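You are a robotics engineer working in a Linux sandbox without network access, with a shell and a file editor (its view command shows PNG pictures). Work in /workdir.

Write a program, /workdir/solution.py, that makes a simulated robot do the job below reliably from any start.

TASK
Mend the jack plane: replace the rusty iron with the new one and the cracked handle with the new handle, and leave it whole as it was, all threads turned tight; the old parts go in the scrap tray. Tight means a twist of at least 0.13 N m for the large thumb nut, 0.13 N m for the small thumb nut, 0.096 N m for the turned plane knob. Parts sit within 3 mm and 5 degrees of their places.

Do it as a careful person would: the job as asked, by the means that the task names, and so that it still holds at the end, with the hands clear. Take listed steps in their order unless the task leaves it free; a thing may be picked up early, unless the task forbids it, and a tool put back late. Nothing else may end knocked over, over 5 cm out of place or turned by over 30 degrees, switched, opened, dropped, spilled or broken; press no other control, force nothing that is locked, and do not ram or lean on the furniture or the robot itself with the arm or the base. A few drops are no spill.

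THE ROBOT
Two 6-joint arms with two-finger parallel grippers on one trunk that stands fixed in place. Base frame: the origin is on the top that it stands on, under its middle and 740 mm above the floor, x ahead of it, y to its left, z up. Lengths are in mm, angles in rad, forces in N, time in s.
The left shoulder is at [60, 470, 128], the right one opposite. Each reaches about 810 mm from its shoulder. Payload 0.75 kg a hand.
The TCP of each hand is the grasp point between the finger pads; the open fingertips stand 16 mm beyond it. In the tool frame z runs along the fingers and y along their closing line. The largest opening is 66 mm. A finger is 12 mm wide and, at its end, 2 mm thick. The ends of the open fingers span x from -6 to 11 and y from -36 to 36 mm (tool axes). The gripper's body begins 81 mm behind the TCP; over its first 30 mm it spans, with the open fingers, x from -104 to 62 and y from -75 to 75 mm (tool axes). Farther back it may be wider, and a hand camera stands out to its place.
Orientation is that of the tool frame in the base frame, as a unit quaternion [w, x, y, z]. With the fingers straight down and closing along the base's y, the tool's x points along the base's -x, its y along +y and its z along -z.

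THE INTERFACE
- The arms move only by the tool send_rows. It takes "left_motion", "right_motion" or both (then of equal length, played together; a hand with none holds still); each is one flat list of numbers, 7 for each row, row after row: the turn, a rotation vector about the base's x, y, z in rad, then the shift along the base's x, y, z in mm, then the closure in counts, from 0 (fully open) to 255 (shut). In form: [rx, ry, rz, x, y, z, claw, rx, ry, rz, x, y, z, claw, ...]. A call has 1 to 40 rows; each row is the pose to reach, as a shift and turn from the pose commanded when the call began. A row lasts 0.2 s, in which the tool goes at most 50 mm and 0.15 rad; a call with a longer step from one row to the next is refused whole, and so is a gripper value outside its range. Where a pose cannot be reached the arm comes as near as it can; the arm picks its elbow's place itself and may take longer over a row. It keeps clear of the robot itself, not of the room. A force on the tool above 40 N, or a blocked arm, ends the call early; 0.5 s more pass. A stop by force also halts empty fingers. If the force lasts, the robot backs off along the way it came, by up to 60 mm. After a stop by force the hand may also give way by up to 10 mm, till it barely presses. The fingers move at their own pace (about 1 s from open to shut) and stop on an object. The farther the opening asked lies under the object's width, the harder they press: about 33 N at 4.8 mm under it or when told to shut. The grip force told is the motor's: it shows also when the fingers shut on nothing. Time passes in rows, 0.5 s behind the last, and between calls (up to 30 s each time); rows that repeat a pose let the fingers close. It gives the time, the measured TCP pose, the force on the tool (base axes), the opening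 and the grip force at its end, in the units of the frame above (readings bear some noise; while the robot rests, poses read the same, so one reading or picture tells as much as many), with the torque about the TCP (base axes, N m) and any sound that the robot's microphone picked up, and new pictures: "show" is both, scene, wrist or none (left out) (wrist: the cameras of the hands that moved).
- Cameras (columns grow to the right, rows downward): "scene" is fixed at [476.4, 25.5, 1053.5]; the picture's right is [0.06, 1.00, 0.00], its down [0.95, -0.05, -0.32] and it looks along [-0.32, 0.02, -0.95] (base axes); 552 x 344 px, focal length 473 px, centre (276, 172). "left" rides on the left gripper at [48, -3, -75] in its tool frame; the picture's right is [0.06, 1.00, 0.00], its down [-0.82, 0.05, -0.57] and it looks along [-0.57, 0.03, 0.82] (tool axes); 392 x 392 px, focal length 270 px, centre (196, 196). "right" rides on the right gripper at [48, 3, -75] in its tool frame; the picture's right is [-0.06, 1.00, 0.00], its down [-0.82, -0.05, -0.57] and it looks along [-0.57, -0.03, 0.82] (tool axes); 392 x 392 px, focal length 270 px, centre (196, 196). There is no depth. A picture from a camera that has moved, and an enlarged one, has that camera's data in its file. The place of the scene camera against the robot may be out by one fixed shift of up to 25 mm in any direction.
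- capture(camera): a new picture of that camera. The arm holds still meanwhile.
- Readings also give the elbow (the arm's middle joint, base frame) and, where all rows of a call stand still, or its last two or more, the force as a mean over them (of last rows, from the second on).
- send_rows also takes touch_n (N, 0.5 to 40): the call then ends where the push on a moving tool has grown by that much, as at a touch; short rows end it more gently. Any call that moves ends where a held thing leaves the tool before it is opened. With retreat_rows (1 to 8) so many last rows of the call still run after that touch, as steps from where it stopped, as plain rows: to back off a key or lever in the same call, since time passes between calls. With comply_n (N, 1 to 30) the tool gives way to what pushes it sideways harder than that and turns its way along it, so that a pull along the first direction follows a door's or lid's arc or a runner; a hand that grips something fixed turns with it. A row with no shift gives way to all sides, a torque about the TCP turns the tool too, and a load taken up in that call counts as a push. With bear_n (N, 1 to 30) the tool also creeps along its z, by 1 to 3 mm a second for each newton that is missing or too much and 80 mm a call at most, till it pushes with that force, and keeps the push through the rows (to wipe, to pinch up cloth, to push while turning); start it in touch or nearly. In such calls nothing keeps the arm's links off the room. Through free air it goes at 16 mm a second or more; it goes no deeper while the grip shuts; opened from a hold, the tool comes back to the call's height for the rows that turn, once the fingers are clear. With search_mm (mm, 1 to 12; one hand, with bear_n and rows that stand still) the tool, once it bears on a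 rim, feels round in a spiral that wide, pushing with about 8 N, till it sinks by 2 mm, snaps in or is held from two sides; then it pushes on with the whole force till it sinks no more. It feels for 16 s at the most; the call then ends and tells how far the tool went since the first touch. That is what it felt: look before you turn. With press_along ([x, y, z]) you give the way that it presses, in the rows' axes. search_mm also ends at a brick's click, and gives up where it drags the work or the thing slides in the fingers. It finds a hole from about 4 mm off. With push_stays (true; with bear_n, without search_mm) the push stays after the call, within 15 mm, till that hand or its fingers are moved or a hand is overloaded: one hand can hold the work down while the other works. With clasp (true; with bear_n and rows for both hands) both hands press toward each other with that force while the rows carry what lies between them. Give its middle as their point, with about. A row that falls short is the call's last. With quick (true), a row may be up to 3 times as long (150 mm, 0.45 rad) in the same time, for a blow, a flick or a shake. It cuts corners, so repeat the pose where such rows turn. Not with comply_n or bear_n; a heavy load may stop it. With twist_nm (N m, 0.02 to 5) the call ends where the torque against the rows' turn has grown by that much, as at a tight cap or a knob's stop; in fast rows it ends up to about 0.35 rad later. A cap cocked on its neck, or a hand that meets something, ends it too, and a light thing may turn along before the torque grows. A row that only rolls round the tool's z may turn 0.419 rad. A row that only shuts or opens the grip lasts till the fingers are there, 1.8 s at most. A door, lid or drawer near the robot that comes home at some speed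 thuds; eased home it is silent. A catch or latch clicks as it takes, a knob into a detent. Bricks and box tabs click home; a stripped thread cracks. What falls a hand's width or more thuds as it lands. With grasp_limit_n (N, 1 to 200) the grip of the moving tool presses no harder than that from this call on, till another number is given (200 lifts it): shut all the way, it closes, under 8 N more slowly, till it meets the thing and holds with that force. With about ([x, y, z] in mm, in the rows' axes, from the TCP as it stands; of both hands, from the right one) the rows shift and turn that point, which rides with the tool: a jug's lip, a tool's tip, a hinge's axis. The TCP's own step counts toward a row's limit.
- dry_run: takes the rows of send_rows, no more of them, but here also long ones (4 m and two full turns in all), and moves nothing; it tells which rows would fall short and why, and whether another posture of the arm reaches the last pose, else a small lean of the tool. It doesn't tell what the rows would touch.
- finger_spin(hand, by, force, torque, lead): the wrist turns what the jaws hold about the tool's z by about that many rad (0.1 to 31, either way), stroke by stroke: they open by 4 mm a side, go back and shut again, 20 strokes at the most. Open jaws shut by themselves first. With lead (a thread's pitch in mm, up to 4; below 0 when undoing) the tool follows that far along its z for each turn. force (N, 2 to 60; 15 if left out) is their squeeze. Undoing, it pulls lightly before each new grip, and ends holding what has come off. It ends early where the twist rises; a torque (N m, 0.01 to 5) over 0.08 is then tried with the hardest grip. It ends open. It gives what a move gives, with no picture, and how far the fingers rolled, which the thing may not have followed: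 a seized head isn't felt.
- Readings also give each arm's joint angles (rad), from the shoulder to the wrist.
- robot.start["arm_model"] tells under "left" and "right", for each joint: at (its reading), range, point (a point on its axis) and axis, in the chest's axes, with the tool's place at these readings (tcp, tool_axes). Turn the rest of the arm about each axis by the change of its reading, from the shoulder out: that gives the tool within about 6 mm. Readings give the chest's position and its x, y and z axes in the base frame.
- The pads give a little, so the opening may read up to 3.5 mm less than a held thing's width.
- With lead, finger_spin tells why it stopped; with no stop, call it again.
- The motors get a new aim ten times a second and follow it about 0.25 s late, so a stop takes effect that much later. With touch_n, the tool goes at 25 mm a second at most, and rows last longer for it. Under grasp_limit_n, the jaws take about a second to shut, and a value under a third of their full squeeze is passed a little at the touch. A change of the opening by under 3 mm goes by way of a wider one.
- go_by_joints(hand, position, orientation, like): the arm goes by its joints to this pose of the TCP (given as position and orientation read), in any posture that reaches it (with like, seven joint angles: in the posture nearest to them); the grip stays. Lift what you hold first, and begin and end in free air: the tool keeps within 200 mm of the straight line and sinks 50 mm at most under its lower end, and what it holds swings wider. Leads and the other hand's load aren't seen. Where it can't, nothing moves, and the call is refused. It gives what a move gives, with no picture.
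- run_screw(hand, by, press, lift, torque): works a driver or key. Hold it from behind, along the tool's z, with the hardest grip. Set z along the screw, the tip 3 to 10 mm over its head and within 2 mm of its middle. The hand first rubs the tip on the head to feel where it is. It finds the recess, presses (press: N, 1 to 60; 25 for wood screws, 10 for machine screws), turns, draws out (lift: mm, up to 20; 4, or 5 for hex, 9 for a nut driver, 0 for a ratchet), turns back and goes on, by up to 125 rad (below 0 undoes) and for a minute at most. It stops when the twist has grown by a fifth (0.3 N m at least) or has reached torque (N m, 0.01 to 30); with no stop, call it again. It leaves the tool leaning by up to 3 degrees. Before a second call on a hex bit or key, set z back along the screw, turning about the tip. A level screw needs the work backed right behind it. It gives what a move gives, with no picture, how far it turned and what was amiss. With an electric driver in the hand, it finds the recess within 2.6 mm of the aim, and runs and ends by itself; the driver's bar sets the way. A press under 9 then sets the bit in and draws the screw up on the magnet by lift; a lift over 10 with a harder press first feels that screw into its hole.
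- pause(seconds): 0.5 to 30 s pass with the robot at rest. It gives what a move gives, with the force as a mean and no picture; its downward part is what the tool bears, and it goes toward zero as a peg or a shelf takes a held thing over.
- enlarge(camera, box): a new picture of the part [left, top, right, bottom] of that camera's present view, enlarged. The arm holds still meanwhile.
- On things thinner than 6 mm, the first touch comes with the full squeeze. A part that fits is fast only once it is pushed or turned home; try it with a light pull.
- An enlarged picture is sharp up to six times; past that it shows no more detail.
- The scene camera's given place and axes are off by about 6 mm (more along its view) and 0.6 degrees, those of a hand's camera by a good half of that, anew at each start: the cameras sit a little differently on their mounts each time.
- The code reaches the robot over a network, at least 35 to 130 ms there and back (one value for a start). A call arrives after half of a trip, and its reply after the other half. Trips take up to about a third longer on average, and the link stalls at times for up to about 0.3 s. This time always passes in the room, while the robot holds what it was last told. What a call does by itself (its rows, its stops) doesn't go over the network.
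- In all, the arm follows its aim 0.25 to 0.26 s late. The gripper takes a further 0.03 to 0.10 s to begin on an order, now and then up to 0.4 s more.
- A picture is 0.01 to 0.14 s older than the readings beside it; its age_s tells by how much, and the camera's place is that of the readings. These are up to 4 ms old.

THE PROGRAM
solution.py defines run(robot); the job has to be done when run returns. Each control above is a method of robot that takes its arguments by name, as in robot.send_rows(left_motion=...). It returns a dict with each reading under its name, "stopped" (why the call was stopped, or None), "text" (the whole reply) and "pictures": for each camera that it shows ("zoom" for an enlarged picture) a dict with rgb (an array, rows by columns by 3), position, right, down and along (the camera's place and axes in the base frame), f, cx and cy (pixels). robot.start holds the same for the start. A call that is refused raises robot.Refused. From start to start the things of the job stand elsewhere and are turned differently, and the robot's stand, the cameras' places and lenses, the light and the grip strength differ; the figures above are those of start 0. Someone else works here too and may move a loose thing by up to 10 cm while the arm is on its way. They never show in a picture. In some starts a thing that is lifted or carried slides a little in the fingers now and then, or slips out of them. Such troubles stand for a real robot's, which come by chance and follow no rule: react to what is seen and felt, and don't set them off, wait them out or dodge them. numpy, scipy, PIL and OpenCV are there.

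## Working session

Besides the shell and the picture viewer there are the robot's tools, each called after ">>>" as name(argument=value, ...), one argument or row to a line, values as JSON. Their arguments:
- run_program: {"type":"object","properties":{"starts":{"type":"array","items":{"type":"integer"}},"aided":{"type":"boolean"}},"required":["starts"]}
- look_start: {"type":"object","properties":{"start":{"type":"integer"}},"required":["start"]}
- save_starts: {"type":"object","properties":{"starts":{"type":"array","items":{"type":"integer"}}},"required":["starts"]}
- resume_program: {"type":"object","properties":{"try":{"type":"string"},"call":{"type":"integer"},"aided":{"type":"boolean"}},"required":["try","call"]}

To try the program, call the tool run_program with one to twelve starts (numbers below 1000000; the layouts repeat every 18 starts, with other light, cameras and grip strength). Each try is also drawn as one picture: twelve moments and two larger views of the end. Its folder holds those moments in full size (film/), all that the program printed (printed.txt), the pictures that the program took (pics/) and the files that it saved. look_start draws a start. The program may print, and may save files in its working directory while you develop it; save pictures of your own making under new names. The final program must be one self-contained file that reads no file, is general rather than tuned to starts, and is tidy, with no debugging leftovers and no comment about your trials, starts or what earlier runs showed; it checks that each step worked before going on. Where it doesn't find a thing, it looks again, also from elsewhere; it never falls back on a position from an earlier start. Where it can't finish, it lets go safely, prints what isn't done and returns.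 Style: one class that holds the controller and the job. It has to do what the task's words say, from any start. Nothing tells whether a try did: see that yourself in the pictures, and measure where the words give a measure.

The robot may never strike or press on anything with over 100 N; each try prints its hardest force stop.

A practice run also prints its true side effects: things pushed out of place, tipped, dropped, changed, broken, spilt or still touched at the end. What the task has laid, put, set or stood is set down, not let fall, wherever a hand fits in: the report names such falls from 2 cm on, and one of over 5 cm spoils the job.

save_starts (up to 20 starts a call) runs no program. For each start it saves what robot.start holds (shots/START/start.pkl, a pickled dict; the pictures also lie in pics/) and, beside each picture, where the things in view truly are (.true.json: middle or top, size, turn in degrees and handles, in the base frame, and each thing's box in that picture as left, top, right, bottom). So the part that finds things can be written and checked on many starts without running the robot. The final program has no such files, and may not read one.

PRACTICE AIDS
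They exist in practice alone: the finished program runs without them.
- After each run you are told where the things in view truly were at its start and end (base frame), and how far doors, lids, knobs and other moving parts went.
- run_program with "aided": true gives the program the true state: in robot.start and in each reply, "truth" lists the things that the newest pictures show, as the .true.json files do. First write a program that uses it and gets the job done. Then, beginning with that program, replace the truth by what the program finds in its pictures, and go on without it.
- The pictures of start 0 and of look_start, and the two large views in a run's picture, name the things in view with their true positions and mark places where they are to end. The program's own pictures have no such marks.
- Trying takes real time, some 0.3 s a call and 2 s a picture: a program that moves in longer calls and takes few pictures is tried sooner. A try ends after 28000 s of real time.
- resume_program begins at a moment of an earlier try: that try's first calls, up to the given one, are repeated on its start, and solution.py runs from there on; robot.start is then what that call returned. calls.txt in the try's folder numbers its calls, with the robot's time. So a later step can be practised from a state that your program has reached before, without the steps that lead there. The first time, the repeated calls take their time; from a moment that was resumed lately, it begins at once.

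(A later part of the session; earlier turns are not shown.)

```bash
cd /workdir; ls; wc -l src/*
```

```text
__pycache__
build.sh
crop.py
dev.py
fing.pkl
hv.pkl
hv2.pkl
kin.py
lib.py
mkresume.py
mont.py
mount.pkl
off.py
pics
pl.sh
plot.py
runs
sf.pkl
shapes.py
shots
solution.py
src
src_v1
start0
t_a.py
t_f.py
views0.pkl
    15 src/0_head.py
   283 src/a_geom.py
   244 src/b_parts.py
   119 src/c_find.py
   523 src/d_job.py
   457 src/e_work.py
    89 src/x_dbg.py
    30 src/x_exp1.py
    40 src/x_exp2.py
    31 src/x_exp3.py
    62 src/x_exp4.py
    20 src/x_exp5.py
    34 src/x_exp6.py
    14 src/x_exp7.py
     1 src/x_state.py
  1962 total
```

```bash
cd /workdir; cat src/0_head.py src/a_geom.py
```

```text
"""Mends the jack plane: new iron, new handle, all threads tight, the old parts in the scrap tray."""
from itertools import accumulate, chain, product

import cv2
import numpy as np
from numpy.linalg import inv, norm
from scipy.spatial import Delaunay, cKDTree
from scipy.spatial.transform import Rotation

PLAIN, RED, WOOD, BRASS, GREY, RUST, STEEL, HOLE, MAT, DARK, PALE = range(11)
EDGE_SLACK = 2.5
FINGERTIP, PAD_MIDDLE = 16.0, 3.4
HANDS = ("left", "right")


# --------------------------------------------------------------------------- poses
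def pose(shift=(0, 0, 0), yaw=0.0, pitch=0.0, roll=0.0):
    """A 4 x 4 pose from a shift (mm) and turns about z, y and x (degrees)."""
    out = np.eye(4)
    out[:3, :3] = Rotation.from_euler("ZYX", [yaw, pitch, roll], degrees=True).as_matrix()
    out[:3, 3] = shift
    return out


def nudge(step):
    """The pose for a rotation vector followed by a shift (six numbers)."""
    out = np.eye(4)
    out[:3, :3] = Rotation.from_rotvec(step[:3]).as_matrix()
    out[:3, 3] = step[3:]
    return out


def turn_of(matrix):
    return Rotation.from_matrix(matrix[:3, :3]).as_rotvec()


def step_of(matrix):
    return np.r_[turn_of(matrix), matrix[:3, 3]]


def moved(matrix, points):
    return np.asarray(points, float) @ matrix[:3, :3].T + matrix[:3, 3]


def unit(vectors):
    vectors = np.asarray(vectors, float)
    return vectors / (norm(vectors, axis=-1, keepdims=True) + 1e-12)


def heading(matrix):
    return np.degrees(np.arctan2(matrix[1, 0], matrix[0, 0]))


def tilt(matrix):
    return np.degrees(np.arccos(np.clip(matrix[2, 2], -1, 1)))


# --------------------------------------------------------------------------- meshes
def loft(rings, tone, crease=32.0):
    """A solid through rings of equally many points: its edges, their faces' normals, its triangles."""
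    rings = np.asarray(rings, float)
    ahead = np.roll(rings, -1, axis=1)
    sides = unit(np.cross(ahead[1:] - rings[:-1], rings[1:] - ahead[:-1]))
    ends = unit(np.cross(rings, ahead).sum(axis=1))
    count = rings.shape[1]
    faces = np.concatenate([np.tile(-ends[0], (1, count, 1)), sides, np.tile(ends[-1], (1, count, 1))])
    if ends[0] @ (rings[-1].mean(axis=0) - rings[0].mean(axis=0)) < 0:
        faces = -faces
    triangles = [np.stack([rings[:-1], ahead[:-1], ahead[1:]], axis=2).reshape(-1, 3, 3),
                 np.stack([rings[:-1], ahead[1:], rings[1:]], axis=2).reshape(-1, 3, 3)]
    facing = [faces[1:-1].reshape(-1, 3)] * 2
    for ring, face in ((rings[0], faces[0, 0]), (rings[-1], faces[-1, 0])):
        flat = np.delete(ring, np.argmax(abs(face)), axis=1).astype(np.float32)
        inner = [t for t in Delaunay(flat, qhull_options="QJ").simplices
                 if cv2.pointPolygonTest(flat, tuple(map(float, flat[t].mean(axis=0))), False) > 0]
        triangles.append(ring[np.array(inner)])
        facing.append(np.tile(face, (len(inner), 1)))

    def both(round_it, along_it):
        return np.concatenate([round_it.reshape(-1, 3), along_it.reshape(-1, 3)])

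    one, two = both(faces[:-1], np.roll(faces[1:-1], 1, axis=1)), both(faces[1:], faces[1:-1])
    return {"a": both(rings, rings[:-1]), "b": both(ahead, rings[1:]), "one": one, "two": two,
            "sharp": (one * two).sum(axis=1) < np.cos(np.radians(crease)), "tone": np.full(len(one), tone),
            "triangles": np.concatenate(triangles), "facing": np.concatenate(facing),
            "paint": np.full(sum(map(len, triangles)), tone)}


def prism(profile, left, right, tone, fillet=0.0):
    """An (x, z) profile drawn out along y, its edges rounded by the fillet."""
    profile = np.asarray(profile, float)
    if not fillet:
        return loft([np.insert(profile, 1, y, axis=1) for y in (left, right)], tone)
    before, after = unit(profile - np.roll(profile, 1, axis=0)), unit(np.roll(profile, -1, axis=0) - profile)
    profile = np.stack([profile - fillet * before, profile + fillet * (after - before) / 4,
                        profile + fillet * after], axis=1).reshape(-1, 2)
    inward = unit(np.roll(profile, -1, axis=0) - np.roll(profile, 1, axis=0)) @ [[0, 1], [-1, 0]]
    inward *= np.sign(cv2.contourArea(profile.astype(np.float32), True))
    steps = ((0.8, left), (0.25, left + 0.3 * fillet), (0, left + fillet),
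             (0, right - fillet), (0.25, right - 0.3 * fillet), (0.8, right))
    return loft([np.insert(profile + inset * fillet * inward, 1, y, axis=1) for inset, y in steps], tone, 179)


def block(x, y, z, tone):
    return prism([(x[0], z[0]), (x[1], z[0]), (x[1], z[1]), (x[0], z[1])], y[0], y[1], tone)


def circle(radius, z, count=24):
    angles = np.arange(count) * 2 * np.pi / count
    radius = radius * 2 / (1 + np.cos(np.pi / count))
    return np.stack([radius * np.cos(angles), radius * np.sin(angles), np.full(count, z)], axis=1)


def lathe(profile, tone, count=24, crease=60.0):
    """A (radius, z) profile turned about z."""
    return loft([circle(radius, z, count) for radius, z in profile], tone, crease)


def mark(points, normal, tone):
    """A closed line drawn on a face."""
    points = np.asarray(points, float)
    normals = np.tile(np.asarray(normal, float), (len(points), 1))
    return {"a": points, "b": np.roll(points, -1, axis=0), "one": normals, "two": normals,
            "sharp": np.ones(len(points), bool), "tone": np.full(len(points), tone),
            "triangles": np.zeros((0, 3, 3)), "facing": np.zeros((0, 3)), "paint": np.zeros(0, int)}


def placed(mesh, matrix):
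    out = dict(mesh)
    for key in ("a", "b", "triangles"):
        out[key] = moved(matrix, mesh[key])
    for key in ("one", "two", "facing"):
        out[key] = mesh[key] @ matrix[:3, :3].T
    return out


def joined(*meshes):
    return {key: np.concatenate([mesh[key] for mesh in meshes]) for key in meshes[0]}


def skin(mesh, spacing):
    """Points strewn over the mesh about so far apart, with their normals and tones."""
    first, second, third = mesh["triangles"].transpose(1, 0, 2)
    areas = np.cumsum(norm(np.cross(second - first, third - first), axis=1) / 2)
    which = np.searchsorted(areas, np.arange(0.5, areas[-1] / spacing ** 2) * spacing ** 2 % areas[-1])
    shares = np.arange(len(which))[:, None] * [0.754878, 0.569840] % 1
    shares = np.where(shares.sum(axis=1, keepdims=True) > 1, 1 - shares, shares)
    points = first[which] + shares[:, :1] * (second - first)[which] + shares[:, 1:] * (third - first)[which]
    return {"points": points, "facing": mesh["facing"][which], "paint": mesh["paint"][which]}


# --------------------------------------------------------------------------- pictures
def camera_pose(picture):
    out = np.eye(4)
    axes = np.array([picture["right"], picture["down"], picture["along"]], float).T
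    out[:3, :3] = Rotation.from_matrix(axes).as_matrix()
    out[:3, 3] = picture["position"]
    return out


def pixels(picture, points):
    """Columns and rows of points given in the camera's frame."""
    depth = np.maximum(points[..., 2:], 1.0)
    return points[..., :2] / depth * picture["f"] + [picture["cx"] - 0.5, picture["cy"] - 0.5]


def within(picture, places, margin=2):
    rows, columns = picture["rgb"].shape[:2]
    return ((places >= margin) & (places <= [columns - 1 - margin, rows - 1 - margin])).all(axis=-1)


def sampled(image, places):
    flat = places.reshape(len(places), -1, 2).astype(np.float32)
    values = cv2.remap(image, flat, None, cv2.INTER_LINEAR, borderMode=cv2.BORDER_REPLICATE)
    return values.reshape(places.shape[:-1] + image.shape[2:])


def hidden(points, mesh, slack=0.4):
    """Which points lie behind the mesh; both are given in the camera's frame."""
    corners = mesh["triangles"][(mesh["facing"] * mesh["triangles"][:, 0]).sum(axis=1) < 0]
    corners = corners[abs(np.linalg.det(corners)) > 1e-3]
    if not len(corners) or not len(points):
        return np.zeros(len(points), bool)
    weights = np.linalg.inv(corners).astype(np.float32)
    a, b, c = (points.astype(np.float32) @ weights[:, :, k].T for k in range(3))
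    behind = a + b + c > 1 + slack / np.maximum(points[:, 2:], 1)
    return ((a >= 0) & (b >= 0) & (c >= 0) & behind).any(axis=1)


def outline(picture, mesh, view, cover=None, spacing=4.0, most=900):
    """Points on the edges of the mesh that the picture shows, with the edges' numbers and normals in it."""
    seen = placed(mesh, view)
    one, two = (seen["one"] * seen["a"]).sum(axis=1) < 0, (seen["two"] * seen["a"]).sum(axis=1) < 0
    edges = np.flatnonzero((one != two) | (mesh["sharp"] & one))
    a, b = seen["a"][edges], seen["b"][edges]
    depth = np.maximum((a[:, 2] + b[:, 2]) / 2, 60)
    lengths = norm(np.cross(b - a, unit(a + b)), axis=1) * picture["f"] / depth
    ends = np.cumsum(lengths)
    along = np.arange(spacing / 2, ends[-1], spacing)
    which = np.searchsorted(ends, along)
    share = 1 - (ends[which] - along) / lengths[which]
    points = a[which] + share[:, None] * (b - a)[which]
    keep = np.flatnonzero((points[:, 2] > 20) & within(picture, pixels(picture, points)))
    keep = keep[::1 + len(keep) // (2 * most)]
    keep = keep[~hidden(points[keep], seen if cover is None else joined(seen, cover))]
    which, share, points = which[keep], share[keep], points[keep]
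    places = pixels(picture, points)
    normals = unit(pixels(picture, points + 0.1 * unit(b - a)[which]) - places) @ [[0, 1], [-1, 0]]
    outward = pixels(picture, points + 0.1 * unit(seen["one"] + seen["two"])[edges[which]]) - places
    normals *= np.where((normals * outward).sum(axis=1) < 0, -1, 1)[:, None]
    return {"points": points, "places": places, "normals": normals, "edges": edges[which], "share": share,
            "rim": (one != two)[edges[which]]}


def edge_peaks(picture, line, reach):
    """Colour steps across an outline within so many pixels: their offsets and weights."""
    if "soft" not in picture:
        picture["soft"] = cv2.GaussianBlur(np.sqrt(picture["rgb"].astype(np.float32) * 255), (0, 0), 0.7)
    offsets = np.arange(-np.ceil(reach) - 2, np.ceil(reach) + 3)
    across = line["places"][:, None] + offsets[None, :, None] * line["normals"][:, None]
    aside = (line["normals"] @ [[0, 1], [-1, 0]])[:, None] * 1.5
    colours = sum(sampled(picture["soft"], across + k * aside) for k in (-1, 0, 1)) / 3
    slope = norm(colours[:, 2:] - colours[:, :-2], axis=2) / 2
    low, middle, high = slope[:, :-2], slope[:, 1:-1], slope[:, 2:]
    peak = (middle >= low) & (middle > high) & within(picture, across[:, 2:-2], 1)
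    place = offsets[2:-2] + 0.5 * (low - high) / np.minimum(low - 2 * middle + high, -1e-3) * peak
    return place, peak * np.clip((middle - 2.5) / 9, 0, 1) * (0.6 + 0.4 * middle / (middle.max(axis=1)[:, None] + 1e-6))


def edge_slopes(picture, line, view):
    """How far each outline point moves along its normal for a small step of the mesh in its own frame."""
    points, normals = line["points"], line["normals"]
    pull = np.c_[normals, -(normals * points[:, :2]).sum(axis=1) / points[:, 2]] * picture["f"] / points[:, 2:]
    pull = pull @ view[:3, :3]
    return np.c_[np.cross(moved(inv(view), points), pull), pull]


def fit_edges(pictures, mesh, view, spread, cover=None, reaches=(8, 4, 2), centre=None):
    """Lays the mesh on the edges in pictures taken from one place.

    view is the mesh's pose in the camera's frame, spread the covariance of its step from centre and
    reaches the search widths in pixels of the first picture. Gives the view, the share of outline that
    found an edge and the view's covariance."""
    centre = view if centre is None else centre
    prior, share, stiffness = inv(spread), 0.0, inv(spread)
    for reach in reaches:
        sets = []
        for picture in pictures:
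            line = outline(picture, mesh, view, cover)
            zoom = picture["f"] / pictures[0]["f"]
            if len(line["points"]) > 5:
                sets.append((edge_slopes(picture, line, view), *edge_peaks(picture, line, reach * zoom), zoom))
        if not sets:
            return view, 0.0, spread
        start, step = step_of(inv(centre) @ view), np.zeros(6)
        for width in np.geomspace(reach / 2, reach / 4, 6):
            stiffness, push, found = prior.copy(), -prior @ (start + step), []
            for slopes, offsets, weights, zoom in sets:
                sigma = max(width * zoom, 0.7)
                misses = offsets - (slopes @ step)[:, None]
                likely = weights * np.exp(-0.5 * (misses / sigma) ** 2)
                total = likely.sum(axis=1)
                trust = total / (total + 0.15)
                scale = trust / (EDGE_SLACK * sigma) ** 2
                stiffness += slopes.T @ (slopes * scale[:, None])
                push += slopes.T @ (scale * (likely * misses).sum(axis=1) / (total + 1e-9))
                found.append(total > 0.15)
            step += np.linalg.solve(stiffness, push)
            share = np.concatenate(found).mean()
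        view = view @ nudge(step)
    return view, share, inv(stiffness)


def camera_spread(view, degrees, mm):
    """The covariance of a mesh's step, for a camera that is unsure by so much about its own axes."""
    slopes = np.transpose([step_of(inv(view) @ nudge(step) @ view) for step in np.eye(6) * 1e-4]) / 1e-4
    return slopes @ np.diag(np.r_[np.radians(degrees) * np.ones(3), mm * np.ones(3)] ** 2) @ slopes.T


def own_spread(place, degrees, mm):
    """The covariance of the step of a thing at that place, unsure by so much about the base's axes."""
    axes = np.kron(np.eye(2), place[:3, :3].T)
    return axes @ np.diag(np.r_[np.radians(degrees) * np.ones(3), mm * np.ones(3)] ** 2) @ axes.T


def best_fit(picture, mesh, centre, spread, cover=None, starts=1):
    """The best of so many fits that begin round the centre, each searching as widely as the spread asks."""
    line = outline(picture, mesh, centre, cover)
    if len(line["points"]) < 20:
        return centre, 0.0, spread
    slopes = edge_slopes(picture, line, centre)
    doubt = np.sqrt(np.percentile(((slopes @ spread) * slopes).sum(axis=1), 80))
    reaches = [reach for reach in (16, 8) if reach < 4 * doubt] + [4, 2]
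    steps = np.random.default_rng(0).multivariate_normal(np.zeros(6), spread, starts)
    steps[:2] = 0
    fits = [fit_edges([picture], mesh, centre @ nudge(step), spread, cover, (4, 2) if k == 1 else reaches, centre)
            for k, step in enumerate(steps)]
    return max(fits, key=lambda fit: fit[1])
```

```bash
cd /workdir; cat src/b_parts.py src/c_find.py
```

```text
# --------------------------------------------------------------------------- the things (mm)
UP = (0, 0, 1)
STUD, ROD, KNOB, RAMP = -16.3, 97.7, -120.3, 12.0


def body_mesh():
    """The bare plane: its origin is the middle of the sole, and x runs from the toe to the heel."""
    wall = [(-150, 0), (150, 0), (150, 7.6), (13.3, 10.3), (-14.6, 21.1), (-41.1, 26.3), (-60.2, 26.3),
            (-80.6, 22.1), (-105.4, 10.1), (-150, 7.1)]
    return joined(prism(wall, 24.6, 28, STEEL), prism(wall, -28, -24.6, STEEL),
                  block((-150, 150), (-24.6, 24.6), (0, 5.6), PLAIN),
                  prism([(-51, 5.6), (20.3, 5.6), (20.3, 21.3), (-51, 6.2)], -24.5, 24.5, PLAIN),
                  placed(lathe([(3, 12), (3, 50.3), (1.9, 52)], PLAIN, 12, 50), pose((STUD, 0, 0))),
                  placed(lathe([(3, 6), (3, 106.3), (1.9, 108)], PLAIN, 12, 50), pose((ROD, 0, 0))))


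def knob_mesh():
    return lathe([(14, 0), (13.9, 3), (10.1, 10), (9.3, 14), (11, 20), (18.7, 32), (20.15, 38), (17.5, 46),
                  (10.7, 50), (5, 51)], WOOD, 32)


def iron_mesh(tone):
    blade = prism([(-60, -2), (60, -2), (60, 2), (-51, 2), (-60, -1.7)], -23.7, 23.7, tone)
    return joined(blade, mark(circle(4, 2.05), UP, HOLE), mark([(-51, -23.7, 2.02), (-51, 23.7, 2.02)], UP, PLAIN))


def cap_mesh():
    mesh = prism([(-42.7, -9.6), (29.7, 6.5), (30.1, 16.8), (17.9, 24.2), (-14.5, 24.4), (-29.9, 11.3),
                  (-42.8, -6.3)], -21.85, 21.85, RED)
    mesh["sharp"][:] = True
    return joined(mesh, mark(circle(4, 24.5), UP, HOLE))


def nut_mesh(radius, collar):
    return joined(lathe([(collar, 0), (collar, 4.2)], BRASS),
                  lathe([(radius, 4.2), (radius, 12.6), (radius - 0.7, 13.5)], BRASS),
                  mark(circle(radius - 0.5, 13.4), UP, HOLE), mark(circle(3.1, 13.55), UP, HOLE))


def handle_mesh(tone):
    profile = [(-39.4, 0), (39, 0), (40.1, 8), (28.5, 15.8), (14.5, 71.4), (15.8, 79.6), (28.1, 87.2), (29.1, 93.4),
               (-17.2, 94.1), (-23.2, 85.8), (-21.9, 68.4), (-11.7, 25.7), (-19.5, 15.1), (-39, 11.6)]
    return joined(prism(profile, -11.9, 11.9, tone, 1.1), mark(circle(4, 94), UP, HOLE))


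def rest_mesh():
    """The rest, in the frame of the iron that lies on it."""
    return joined(block((-39, -31), (-25, 85), (-14, -2), GREY), block((31, 39), (-25, 85), (-14, -2), GREY))


def tray_mesh():
    walls = [block((-85, 85), (y - 1.5, y + 1.5), (4, 28), GREY) for y in (-108.5, 108.5)]
    walls += [block((x - 1.5, x + 1.5), (-107, 107), (4, 28), GREY) for x in (-83.5, 83.5)]
    return joined(block((-85, 85), (-110, 110), (0, 4), GREY), *walls)


def stand_mesh():
    """The robot's trunk, with the margin that its controller keeps, and the feet of its arms."""
    trunk = loft([circle(radius, z) + (x, 0, 0) for radius, x, z in
                  ((46, 0, 0), (46, 0, 45), (40, 0, 46), (40, 0, 100), (26, -4, 101), (26, -105, 500))], DARK)
    foot = lathe([(105, 0), (105, 22), (65, 23), (65, 90), (50, 170)], DARK)
    return joined(trunk, placed(foot, pose((60, 470, 0))), placed(foot, pose((60, -470, 0))))


def finger_mesh(opening):
    sections = ((15.2, 8.4, -1.5, 0, 1.8), (0, 11.4, -6.9, 1.44, 8.6), (-30, 17.4, -17.8, 4.4, 21.8),
                (-50, 21, -25, 6.4, 31))
    return joined(*[loft([[(x, side * (opening / 2 + y), z) for x, y in ((near, inner), (far, inner), (far, outer),
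                                                                          (near, outer))]
                          for z, near, far, inner, outer in sections], DARK, 179) for side in (1, -1)])


def gripping(shift, yaw=0.0, lean=0.0):
    """The tool's pose with its fingertips at a point: straight down, then leant about the closing line."""
    return pose(shift, yaw, lean) @ np.diag([-1.0, 1, -1, 1]) @ pose((0, 0, -FINGERTIP))


def grips_across(shift, leans):
    """Grips that close along the part's y, with the camera on either side, and what speaks against each."""
    return [(gripping(shift, yaw, lean if yaw == 0 else -lean) @ pose((-PAD_MIDDLE, 0, 0)), cost)
            for lean, cost in leans for yaw in (0, 180)]


def grips_by_waist():
    """Grips that close across a handle's waist, from all sides: with them a handle that lies is stood up."""
    return [(pose((2.4, 0, 45), 0, -13.7) @ gripping((0, 0, slide), yaw, lean) @ pose((-PAD_MIDDLE, 0, 6)), 3.0)
            for yaw, lean, slide in product((90, -90), (-135, -90, -60, -45, -30, 30, 45, 60, 90, 135), (0, 7))]


def grips_round(height):
    return [(gripping((0, 0, height), yaw), 0.0) for yaw in range(0, 360, 20)]


IRON_SEAT = pose((STUD - 0.4, 0, 15.5), 0, -RAMP)
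NUT = {"lying": pose(), "weight": 0.4, "grips": grips_round(2.5), "torque": 0.2}
ON_REST = pose((0, 0, 14))
IRON = {"seat": IRON_SEAT, "lying": pose((0, 0, 2)), "width": 47.4, "entry": 39.5, "weight": 1.74,
        "grips": grips_across((47.5, 0, -6), ((0, 0), (-12, 0.3))) + grips_across((47.5, 0, -1.2), ((0, 2),))}
HANDLE = {"seat": pose((ROD, 0, 6)), "lying": pose(), "width": 23.8, "waist": 36.3, "entry": 102, "weight": 0.7,
          "grips": grips_across((0, 0, 66), ((0, 0), (20, 0.6), (-20, 0.6))) + grips_by_waist()}
PARTS = {
    "large nut": {**NUT, "mesh": nut_mesh(14.9, 9.2), "seat": pose((STUD, 0, 43)), "width": 29.6, "entry": 9},
    "small nut": {**NUT, "mesh": nut_mesh(11, 8.2), "seat": pose((ROD, 0, 100)), "width": 22, "entry": 8},
    "knob": {"mesh": knob_mesh(), "seat": pose((KNOB, 0, 6)), "width": 40, "grips": grips_round(32), "torque": 0.16},
    "cap": {"mesh": cap_mesh(), "seat": pose((STUD, 0, 17.8)), "lying": pose((0, 0, 0.1), 0, 12.5), "width": 43.7,
            "entry": 35.5, "weight": 3.0, "grips": grips_across((-2, 0, 11), ((0, 0),))},
    "rusty iron": {**IRON, "mesh": iron_mesh(RUST)},
    "new iron": {**IRON, "mesh": iron_mesh(STEEL)},
    "cracked handle": {**HANDLE, "mesh": handle_mesh(GREY)},
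    "new handle": {**HANDLE, "mesh": handle_mesh(WOOD)},
}
MESHES = {"plane": body_mesh(), "tray": tray_mesh(), "rest": rest_mesh(), "stand": stand_mesh(),
          **{name: part["mesh"] for name, part in PARTS.items()}}
SKINS = {name: skin(mesh, 12.0 if name == "stand" else 4.0) for name, mesh in MESHES.items()}
FOOTPRINTS = {name: SKINS[name]["points"][::len(SKINS[name]["points"]) // 60] for name in PARTS}


def resting(name):
    """The ways in which a thing may rest on the bench, the usual one first."""
    if name not in PARTS:
        return [pose()]
    if "iron" in name:
        return [PARTS[name]["lying"]]
    sides = [] if "nut" in name else [pose((0, 0, PARTS[name]["width"] / 2), roll=roll) for roll in (90, -90)]
    return [PARTS[name]["lying"], *sides, pose((0, 0, MESHES[name]["a"][:, 2].max()), roll=180)]


def posture(name, place):
    """The way of resting that is nearest to that place, and by how many degrees it is off."""
    rest = min(resting(name), key=lambda rest: tilt(place @ inv(rest)))
    return rest, tilt(place @ inv(rest))


def levelled(name, place, floor=0.0):
    """The nearest place at which a thing rests flat on a floor at that height."""
    rest = posture(name, place)[0]
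    return pose((*place[:2, 3], floor), heading(place @ inv(rest))) @ rest


def span(name, grip):
    """A part's width between the fingers."""
    return PARTS[name]["waist" if "waist" in PARTS[name] and abs(grip[1, 1]) < 0.5 else "width"]


def landing(name, target, grip):
    """The tool's pose for setting a part down at the target, raised where the fingertips would touch first."""
    tips = moved(target @ grip, [(x, y, FINGERTIP) for x in (-2, 8) for y in (-30, 30)])[:, 2].min()
    return pose((0, 0, max(moved(target, MESHES[name]["a"])[:, 2].min() + 2 - tips, 0))) @ target @ grip


# --------------------------------------------------------------------------- the arms
STIFFNESS = 1000 * np.array([43, 265, 227, 10, 37, 10.4])
HAND_BOXES = (((-28, -76, -118), (28, 76, -81)), ((-104, -27, -160), (0, 27, -93)), ((0, -16, -105), (63, 16, -69)),
              ((-45, -45, -250), (45, 45, -100)))
HAND_CORNERS = np.array([corner for box in HAND_BOXES for corner in product(*zip(*box))] + [(0, 0, FINGERTIP)])


def arm_of(model, chest):
    """The six turning joints of an arm, in the base frame."""
    used = [k for k, axis in enumerate(model["axis"]) if norm(axis) > 0.5]
    axes = unit(np.array(model["axis"])[used])
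    tool = pose(np.add(model["tcp"], chest))
    tool[:3, :3] = Rotation.from_matrix(np.transpose(model["tool_axes"])).as_matrix()
    return {"used": used, "at": np.array(model["at"])[used], "range": np.array(model["range"])[used], "tool": tool,
            "points": np.array(model["point"])[used] + chest, "axes": axes,
            "cross": np.cross(np.eye(3), axes[:, None]), "elbow room": 22}


def forward(arm, joints):
    """The tool's pose, and how it turns and shifts with each joint."""
    angles = (joints - arm["at"])[:, None, None]
    turns = np.eye(3) + np.sin(angles) * arm["cross"] + (1 - np.cos(angles)) * (arm["cross"] @ arm["cross"])
    links = np.tile(np.eye(4), (6, 1, 1))
    links[:, :3, :3], links[:, :3, 3] = turns, arm["points"] - np.einsum("kij,kj->ki", turns, arm["points"])
    frames = np.array(list(accumulate(links, np.matmul)))
    tool = frames[-1] @ arm["tool"]
    axes = np.einsum("kij,kj->ki", frames[:, :3, :3], arm["axes"])
    points = np.einsum("kij,kj->ki", frames[:, :3, :3], arm["points"]) + frames[:, :3, 3]
    return tool, np.c_[axes, np.cross(axes, tool[:3, 3] - points)].T


def bent(arm, joints, errors):
    """The tool's true pose, given the errors: joint offsets, sag, the tool's seat and the shoulder's place."""
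    slopes = forward(arm, joints)[1]
    tool = forward(arm, joints + errors[:6] + errors[6:12] * slopes[5] / 400)[0] @ nudge(errors[12:18])
    tool[:3, 3] += errors[18:]
    return tool, slopes


def gap(start, end):
    """The turn and the shift, in base axes, that lead from one pose to another."""
    return np.r_[turn_of(end[:3, :3] @ start[:3, :3].T), end[:3, 3] - start[:3, 3]]


def backward(arm, goal, errors, near=None):
    """The joint angles that bring the tool to the goal, or None."""
    out = goal[:3, 3] - 200 * goal[:3, 2] - arm["points"][1]
    if not 150 < norm(out) < 596:
        return None
    if near is None:
        joints = np.array([-np.arctan2(out[1], out[0]), 0.2, 1.5, 0, 1.4, 0])
        joints[5] = -np.radians(heading(inv(forward(arm, joints)[0]) @ goal))
    else:
        joints = np.array(near)
    for _ in range(25):
        tool, slopes = bent(arm, joints, errors)
        step = np.linalg.solve(slopes, gap(tool, goal))
        joints += step / max(1, abs(step).max() / 0.6)
        if abs(step).max() < 1e-4:
            joints[5] = (joints[5] + np.pi) % (2 * np.pi) - np.pi
            inside = (joints > arm["range"][:, 0] + 0.03) & (joints < arm["range"][:, 1] - 0.03)
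            elbow_out = np.cross(slopes[3:, 1] - slopes[3:, 2], slopes[:3, 1])[1] * np.sign(arm["points"][1, 1])
            return joints if inside.all() and joints[4] > 0.3 and elbow_out < arm["elbow room"] else None
    return None


def friction(arm, joints):
    """How far the aim must lead each joint to move it down (first row) or up (second row)."""
    reach = abs(forward(arm, joints)[1][5, 1])
    return np.array([[-3.5, -5 - 0.078 * reach, -11.5, -1.5, -2.2, -3], [3, -5, 0, 1.5, 2.2, 3]]) / 1000


def quietest_step(slopes, miss):
    """The step of some of the joints that leaves the least miss, given that each moved joint scatters."""
    steps = [np.linalg.lstsq(slopes * chosen, miss, rcond=None)[0] * chosen
             for chosen in np.array(list(product((0, 1), repeat=6)))[1:]]
    scatter = (0.0016 * norm(slopes, axis=0)) ** 2
    return min(steps, key=lambda step: norm(slopes @ step - miss) ** 2 + scatter @ (step != 0))


def hand_gaps(points, opening):
    """The least distance of points, given in the tool's frame, from the fingers and from the rest of the hand."""
    x, y, z = points[:, 0], abs(points[:, 1]), points[:, 2]
    back = FINGERTIP - z
    fingers = np.max([-back, -81 - z, opening / 2 - y, 0.92 * (y - opening / 2 - 2.5 - 0.42 * back),
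                      x - 9 - 0.19 * back, 0.94 * (-x - 3 - 0.34 * back)], axis=0)
    return fingers.min(initial=99), min(box_gap(points, low, high) for low, high in HAND_BOXES)


def box_gap(points, low, high):
    beyond = np.maximum(np.subtract(low, points), np.subtract(points, high))
    return (norm(np.maximum(beyond, 0), axis=1) + np.minimum(beyond.max(axis=1), 0)).min(initial=99)


# --------------------------------------------------------------------------- finding things
NEUTRAL = np.array([0.095, 0.045])  # log(red / green) and log(blue / green) of grey, against the mat
HUES = {MAT: -NEUTRAL, RED: np.array([0.8, -0.1]), WOOD: np.array([0.36, -0.32]), RUST: np.array([0.42, -0.22]),
        BRASS: np.array([0.17, -0.4])}
CELL = 5.0
GRID = np.stack(np.meshgrid(np.arange(-260, 500, CELL), np.arange(-620, 620, CELL), indexing="ij"), axis=-1)


def fit_mount(shots, mount):
    """The camera's pose on the tool that best explains pictures of the fingers at known openings."""
    sets, centre, best = [], inv(mount), (mount, 0.0)
    for picture, opening in shots:
        mesh = finger_mesh(opening)
        tips = np.minimum(mesh["a"][:, 2], mesh["b"][:, 2]) > -31
        mesh.update({key: mesh[key][tips] for key in ("a", "b", "one", "two", "sharp", "tone")})
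        sets.append((dict(picture, rgb=picture["rgb"][:round(picture["cy"] + 0.24 * picture["f"])]), mesh))
    for shift in product((0, -3, 3), (0, -3, 3), (0, -6, 6)):
        view, spread, shares = pose(shift) @ centre, camera_spread(centre, 0.35, (2.5, 2.5, 5)), []
        for picture, mesh in sets:
            view, share, spread = fit_edges([picture], mesh, view, spread, None, (8, 4, 2), None if shares else centre)
            shares.append(share)
        best = max(best, (inv(view), np.mean(shares)), key=lambda fit: fit[1])
        if best[1] > 0.97:
            break
    return best


def silhouette(picture, mesh, margin=0, tone=None):
    """The pixels that a mesh in the camera's frame covers, or only its faces of one tone, with a margin."""
    mask = np.zeros(picture["rgb"].shape[:2], np.uint8)
    shown = (mesh["triangles"][..., 2].min(axis=1) > 5) & ((mesh["paint"] == tone) | (tone is None))
    for corners in pixels(picture, mesh["triangles"][shown]):
        cv2.fillConvexPoly(mask, np.clip(corners, -9000, 9000).round().astype(np.int32), 1)
    return cv2.dilate(mask, np.ones((2 * margin + 1,) * 2, np.uint8)) > 0


def from_above(picture, camera, image, height=0.0):
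    """An image of the picture's size laid on the grid at that height; zero where the camera sees it badly or not."""
    points = np.dstack([GRID, np.full(GRID.shape[:2], height)])
    seen = moved(inv(camera), points)
    places = pixels(picture, seen)
    steep = norm(points[..., :2] - camera[:2, 3], axis=2) < 2.2 * (camera[2, 3] - height)
    return sampled(image.astype(np.float32), places) * (within(picture, places) & (seen[..., 2] > 20) & steep)


def tone_maps(picture, camera, blind):
    """How well each pixel suits each tone, from 0 to 1. The greenest of the bench near the robot is the mat."""
    logs = np.log(cv2.GaussianBlur(picture["rgb"].astype(np.float32), (0, 0), 0.9) + 4)
    colours = np.dstack([logs[..., 0] - logs[..., 1], logs[..., 2] - logs[..., 1], logs[..., 1]])
    bench = from_above(picture, camera, ~blind & (colours[..., 2] > 3.6)) * (norm(GRID / (1, 1.7), axis=2) < 360) > 0.99
    samples = np.stack([from_above(picture, camera, colours[..., k])[bench] for k in range(3)], axis=1)
    samples = samples if len(samples) > 20 else colours.reshape(-1, 3)
    redness = samples @ (2, 1, 0)
    colours -= np.median(samples[redness <= np.percentile(redness, 8) + 0.08], axis=0)
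    chroma, brightness = colours[..., :2] - NEUTRAL, colours[..., 2]
    maps = {}
    for tone, hue in HUES.items():
        depth = np.clip(chroma @ hue / (hue @ hue), 0.6, 1.4)[..., None]
        maps[tone] = np.exp(-(norm(chroma - depth * hue, axis=2) / (0.06 + 0.07 * norm(hue))) ** 4)
    colourless = norm(chroma, axis=2) < 0.17
    maps[MAT] *= (chroma @ unit(NEUTRAL) < -0.5 * norm(NEUTRAL)) & (logs.min(axis=2) < 5.46)
    maps[GREY] = colourless * (1 - maps[MAT]) * (brightness > -1)
    maps[STEEL] = maps[GREY] * np.clip(2 + 3 * brightness, 0, 1)
    maps[PALE] = maps[GREY] * (brightness > 0.3)
    maps[DARK] = maps[PLAIN] = colourless * np.clip(-1 - 5 * brightness, 0, 1)
    return maps


def probes(mesh):
    """Points, tones and weights by which to spot a thing from above: some on each of its tones, some round it."""
    surface = skin(mesh, 3.0)
    points, paint = surface["points"], surface["paint"]
    near = cKDTree(points[:, :2]).query(points[:, :2], 12)[1]
    shown = paint[near[np.arange(len(points)), points[near, 2].argmax(axis=1)]] == paint
    groups = [(points[shown & (paint == tone)], tone) for tone in set(paint[shown])]
    groups = [(group[::1 + len(group) // 60], tone) for group, tone in groups if len(group) > 30 and tone != PLAIN]
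    around = (points[::7, None, :2] + circle(11, 0, 8)[:, :2]).reshape(-1, 2)
    around = around[cKDTree(points[:, :2]).query(around)[0] > 9]
    weights = [0.65 / len(groups)] * len(groups) + [0.35]
    groups.append((np.c_[around, np.zeros(len(around))][::1 + len(around) // 60], MAT))
    return [(point, tone, weight / len(group)) for (group, tone), weight in zip(groups, weights) for point in group]


def sightings(picture, camera, evidence, mesh, yaws):
    """The places where the tones speak most for a mesh that rests on the bench, with their scores."""
    marks, layers, scores = probes(mesh), {}, []
    for yaw in yaws:
        score, turn = np.zeros(GRID.shape[:2], np.float32), pose(yaw=yaw)[:2, :3] / CELL
        for point, tone, weight in marks:
            key = tone, round(point[2] / 8)
            if key not in layers:
                layer = from_above(picture, camera, evidence[tone], 8.0 * key[1])
                layer = (layer + cv2.dilate(layer, np.ones((3, 3)))) / 2
                layers[key] = np.pad(np.minimum(layer, 0.3 if tone == MAT else 1), 40)
            row, column = np.round(turn @ point + 40).astype(int)
            score += weight * layers[key][row:row + len(score), column:column + score.shape[1]]
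        scores.append(score)
    scores, found = np.array(scores), []
    for _ in range(4):
        turn, row, column = np.unravel_index(scores.argmax(), scores.shape)
        found.append((scores.max(), pose((*GRID[row, column], 0), yaws[turn])))
        alike = abs((yaws - yaws[turn] + 180) % 360 - 180) < 35
        scores[alike, max(row - 5, 0):row + 6, max(column - 5, 0):column + 6] = -1
    return found


def likeness(picture, evidence, mesh):
    """How well the tones in and round its silhouette bear out a mesh in the camera's frame, from -1 to 1."""
    tones = set(mesh["paint"])
    inside = silhouette(picture, mesh)
    agreed = np.max([np.where(silhouette(picture, mesh, 0, tone), evidence[tone], -1) for tone in tones], axis=0)
    beside = silhouette(picture, mesh, 6) & ~silhouette(picture, mesh, 2)
    if not inside.any() or not beside.any():
        return -1.0
    unlike = np.where(evidence[MAT] > 0, 1, -np.max([np.maximum(evidence[tone], 0) for tone in tones], axis=0))
    framed = within(picture, pixels(picture, mesh["a"])).mean()
    return framed * (0.6 * agreed[inside].mean() + 0.4 * unlike[beside].mean())
```

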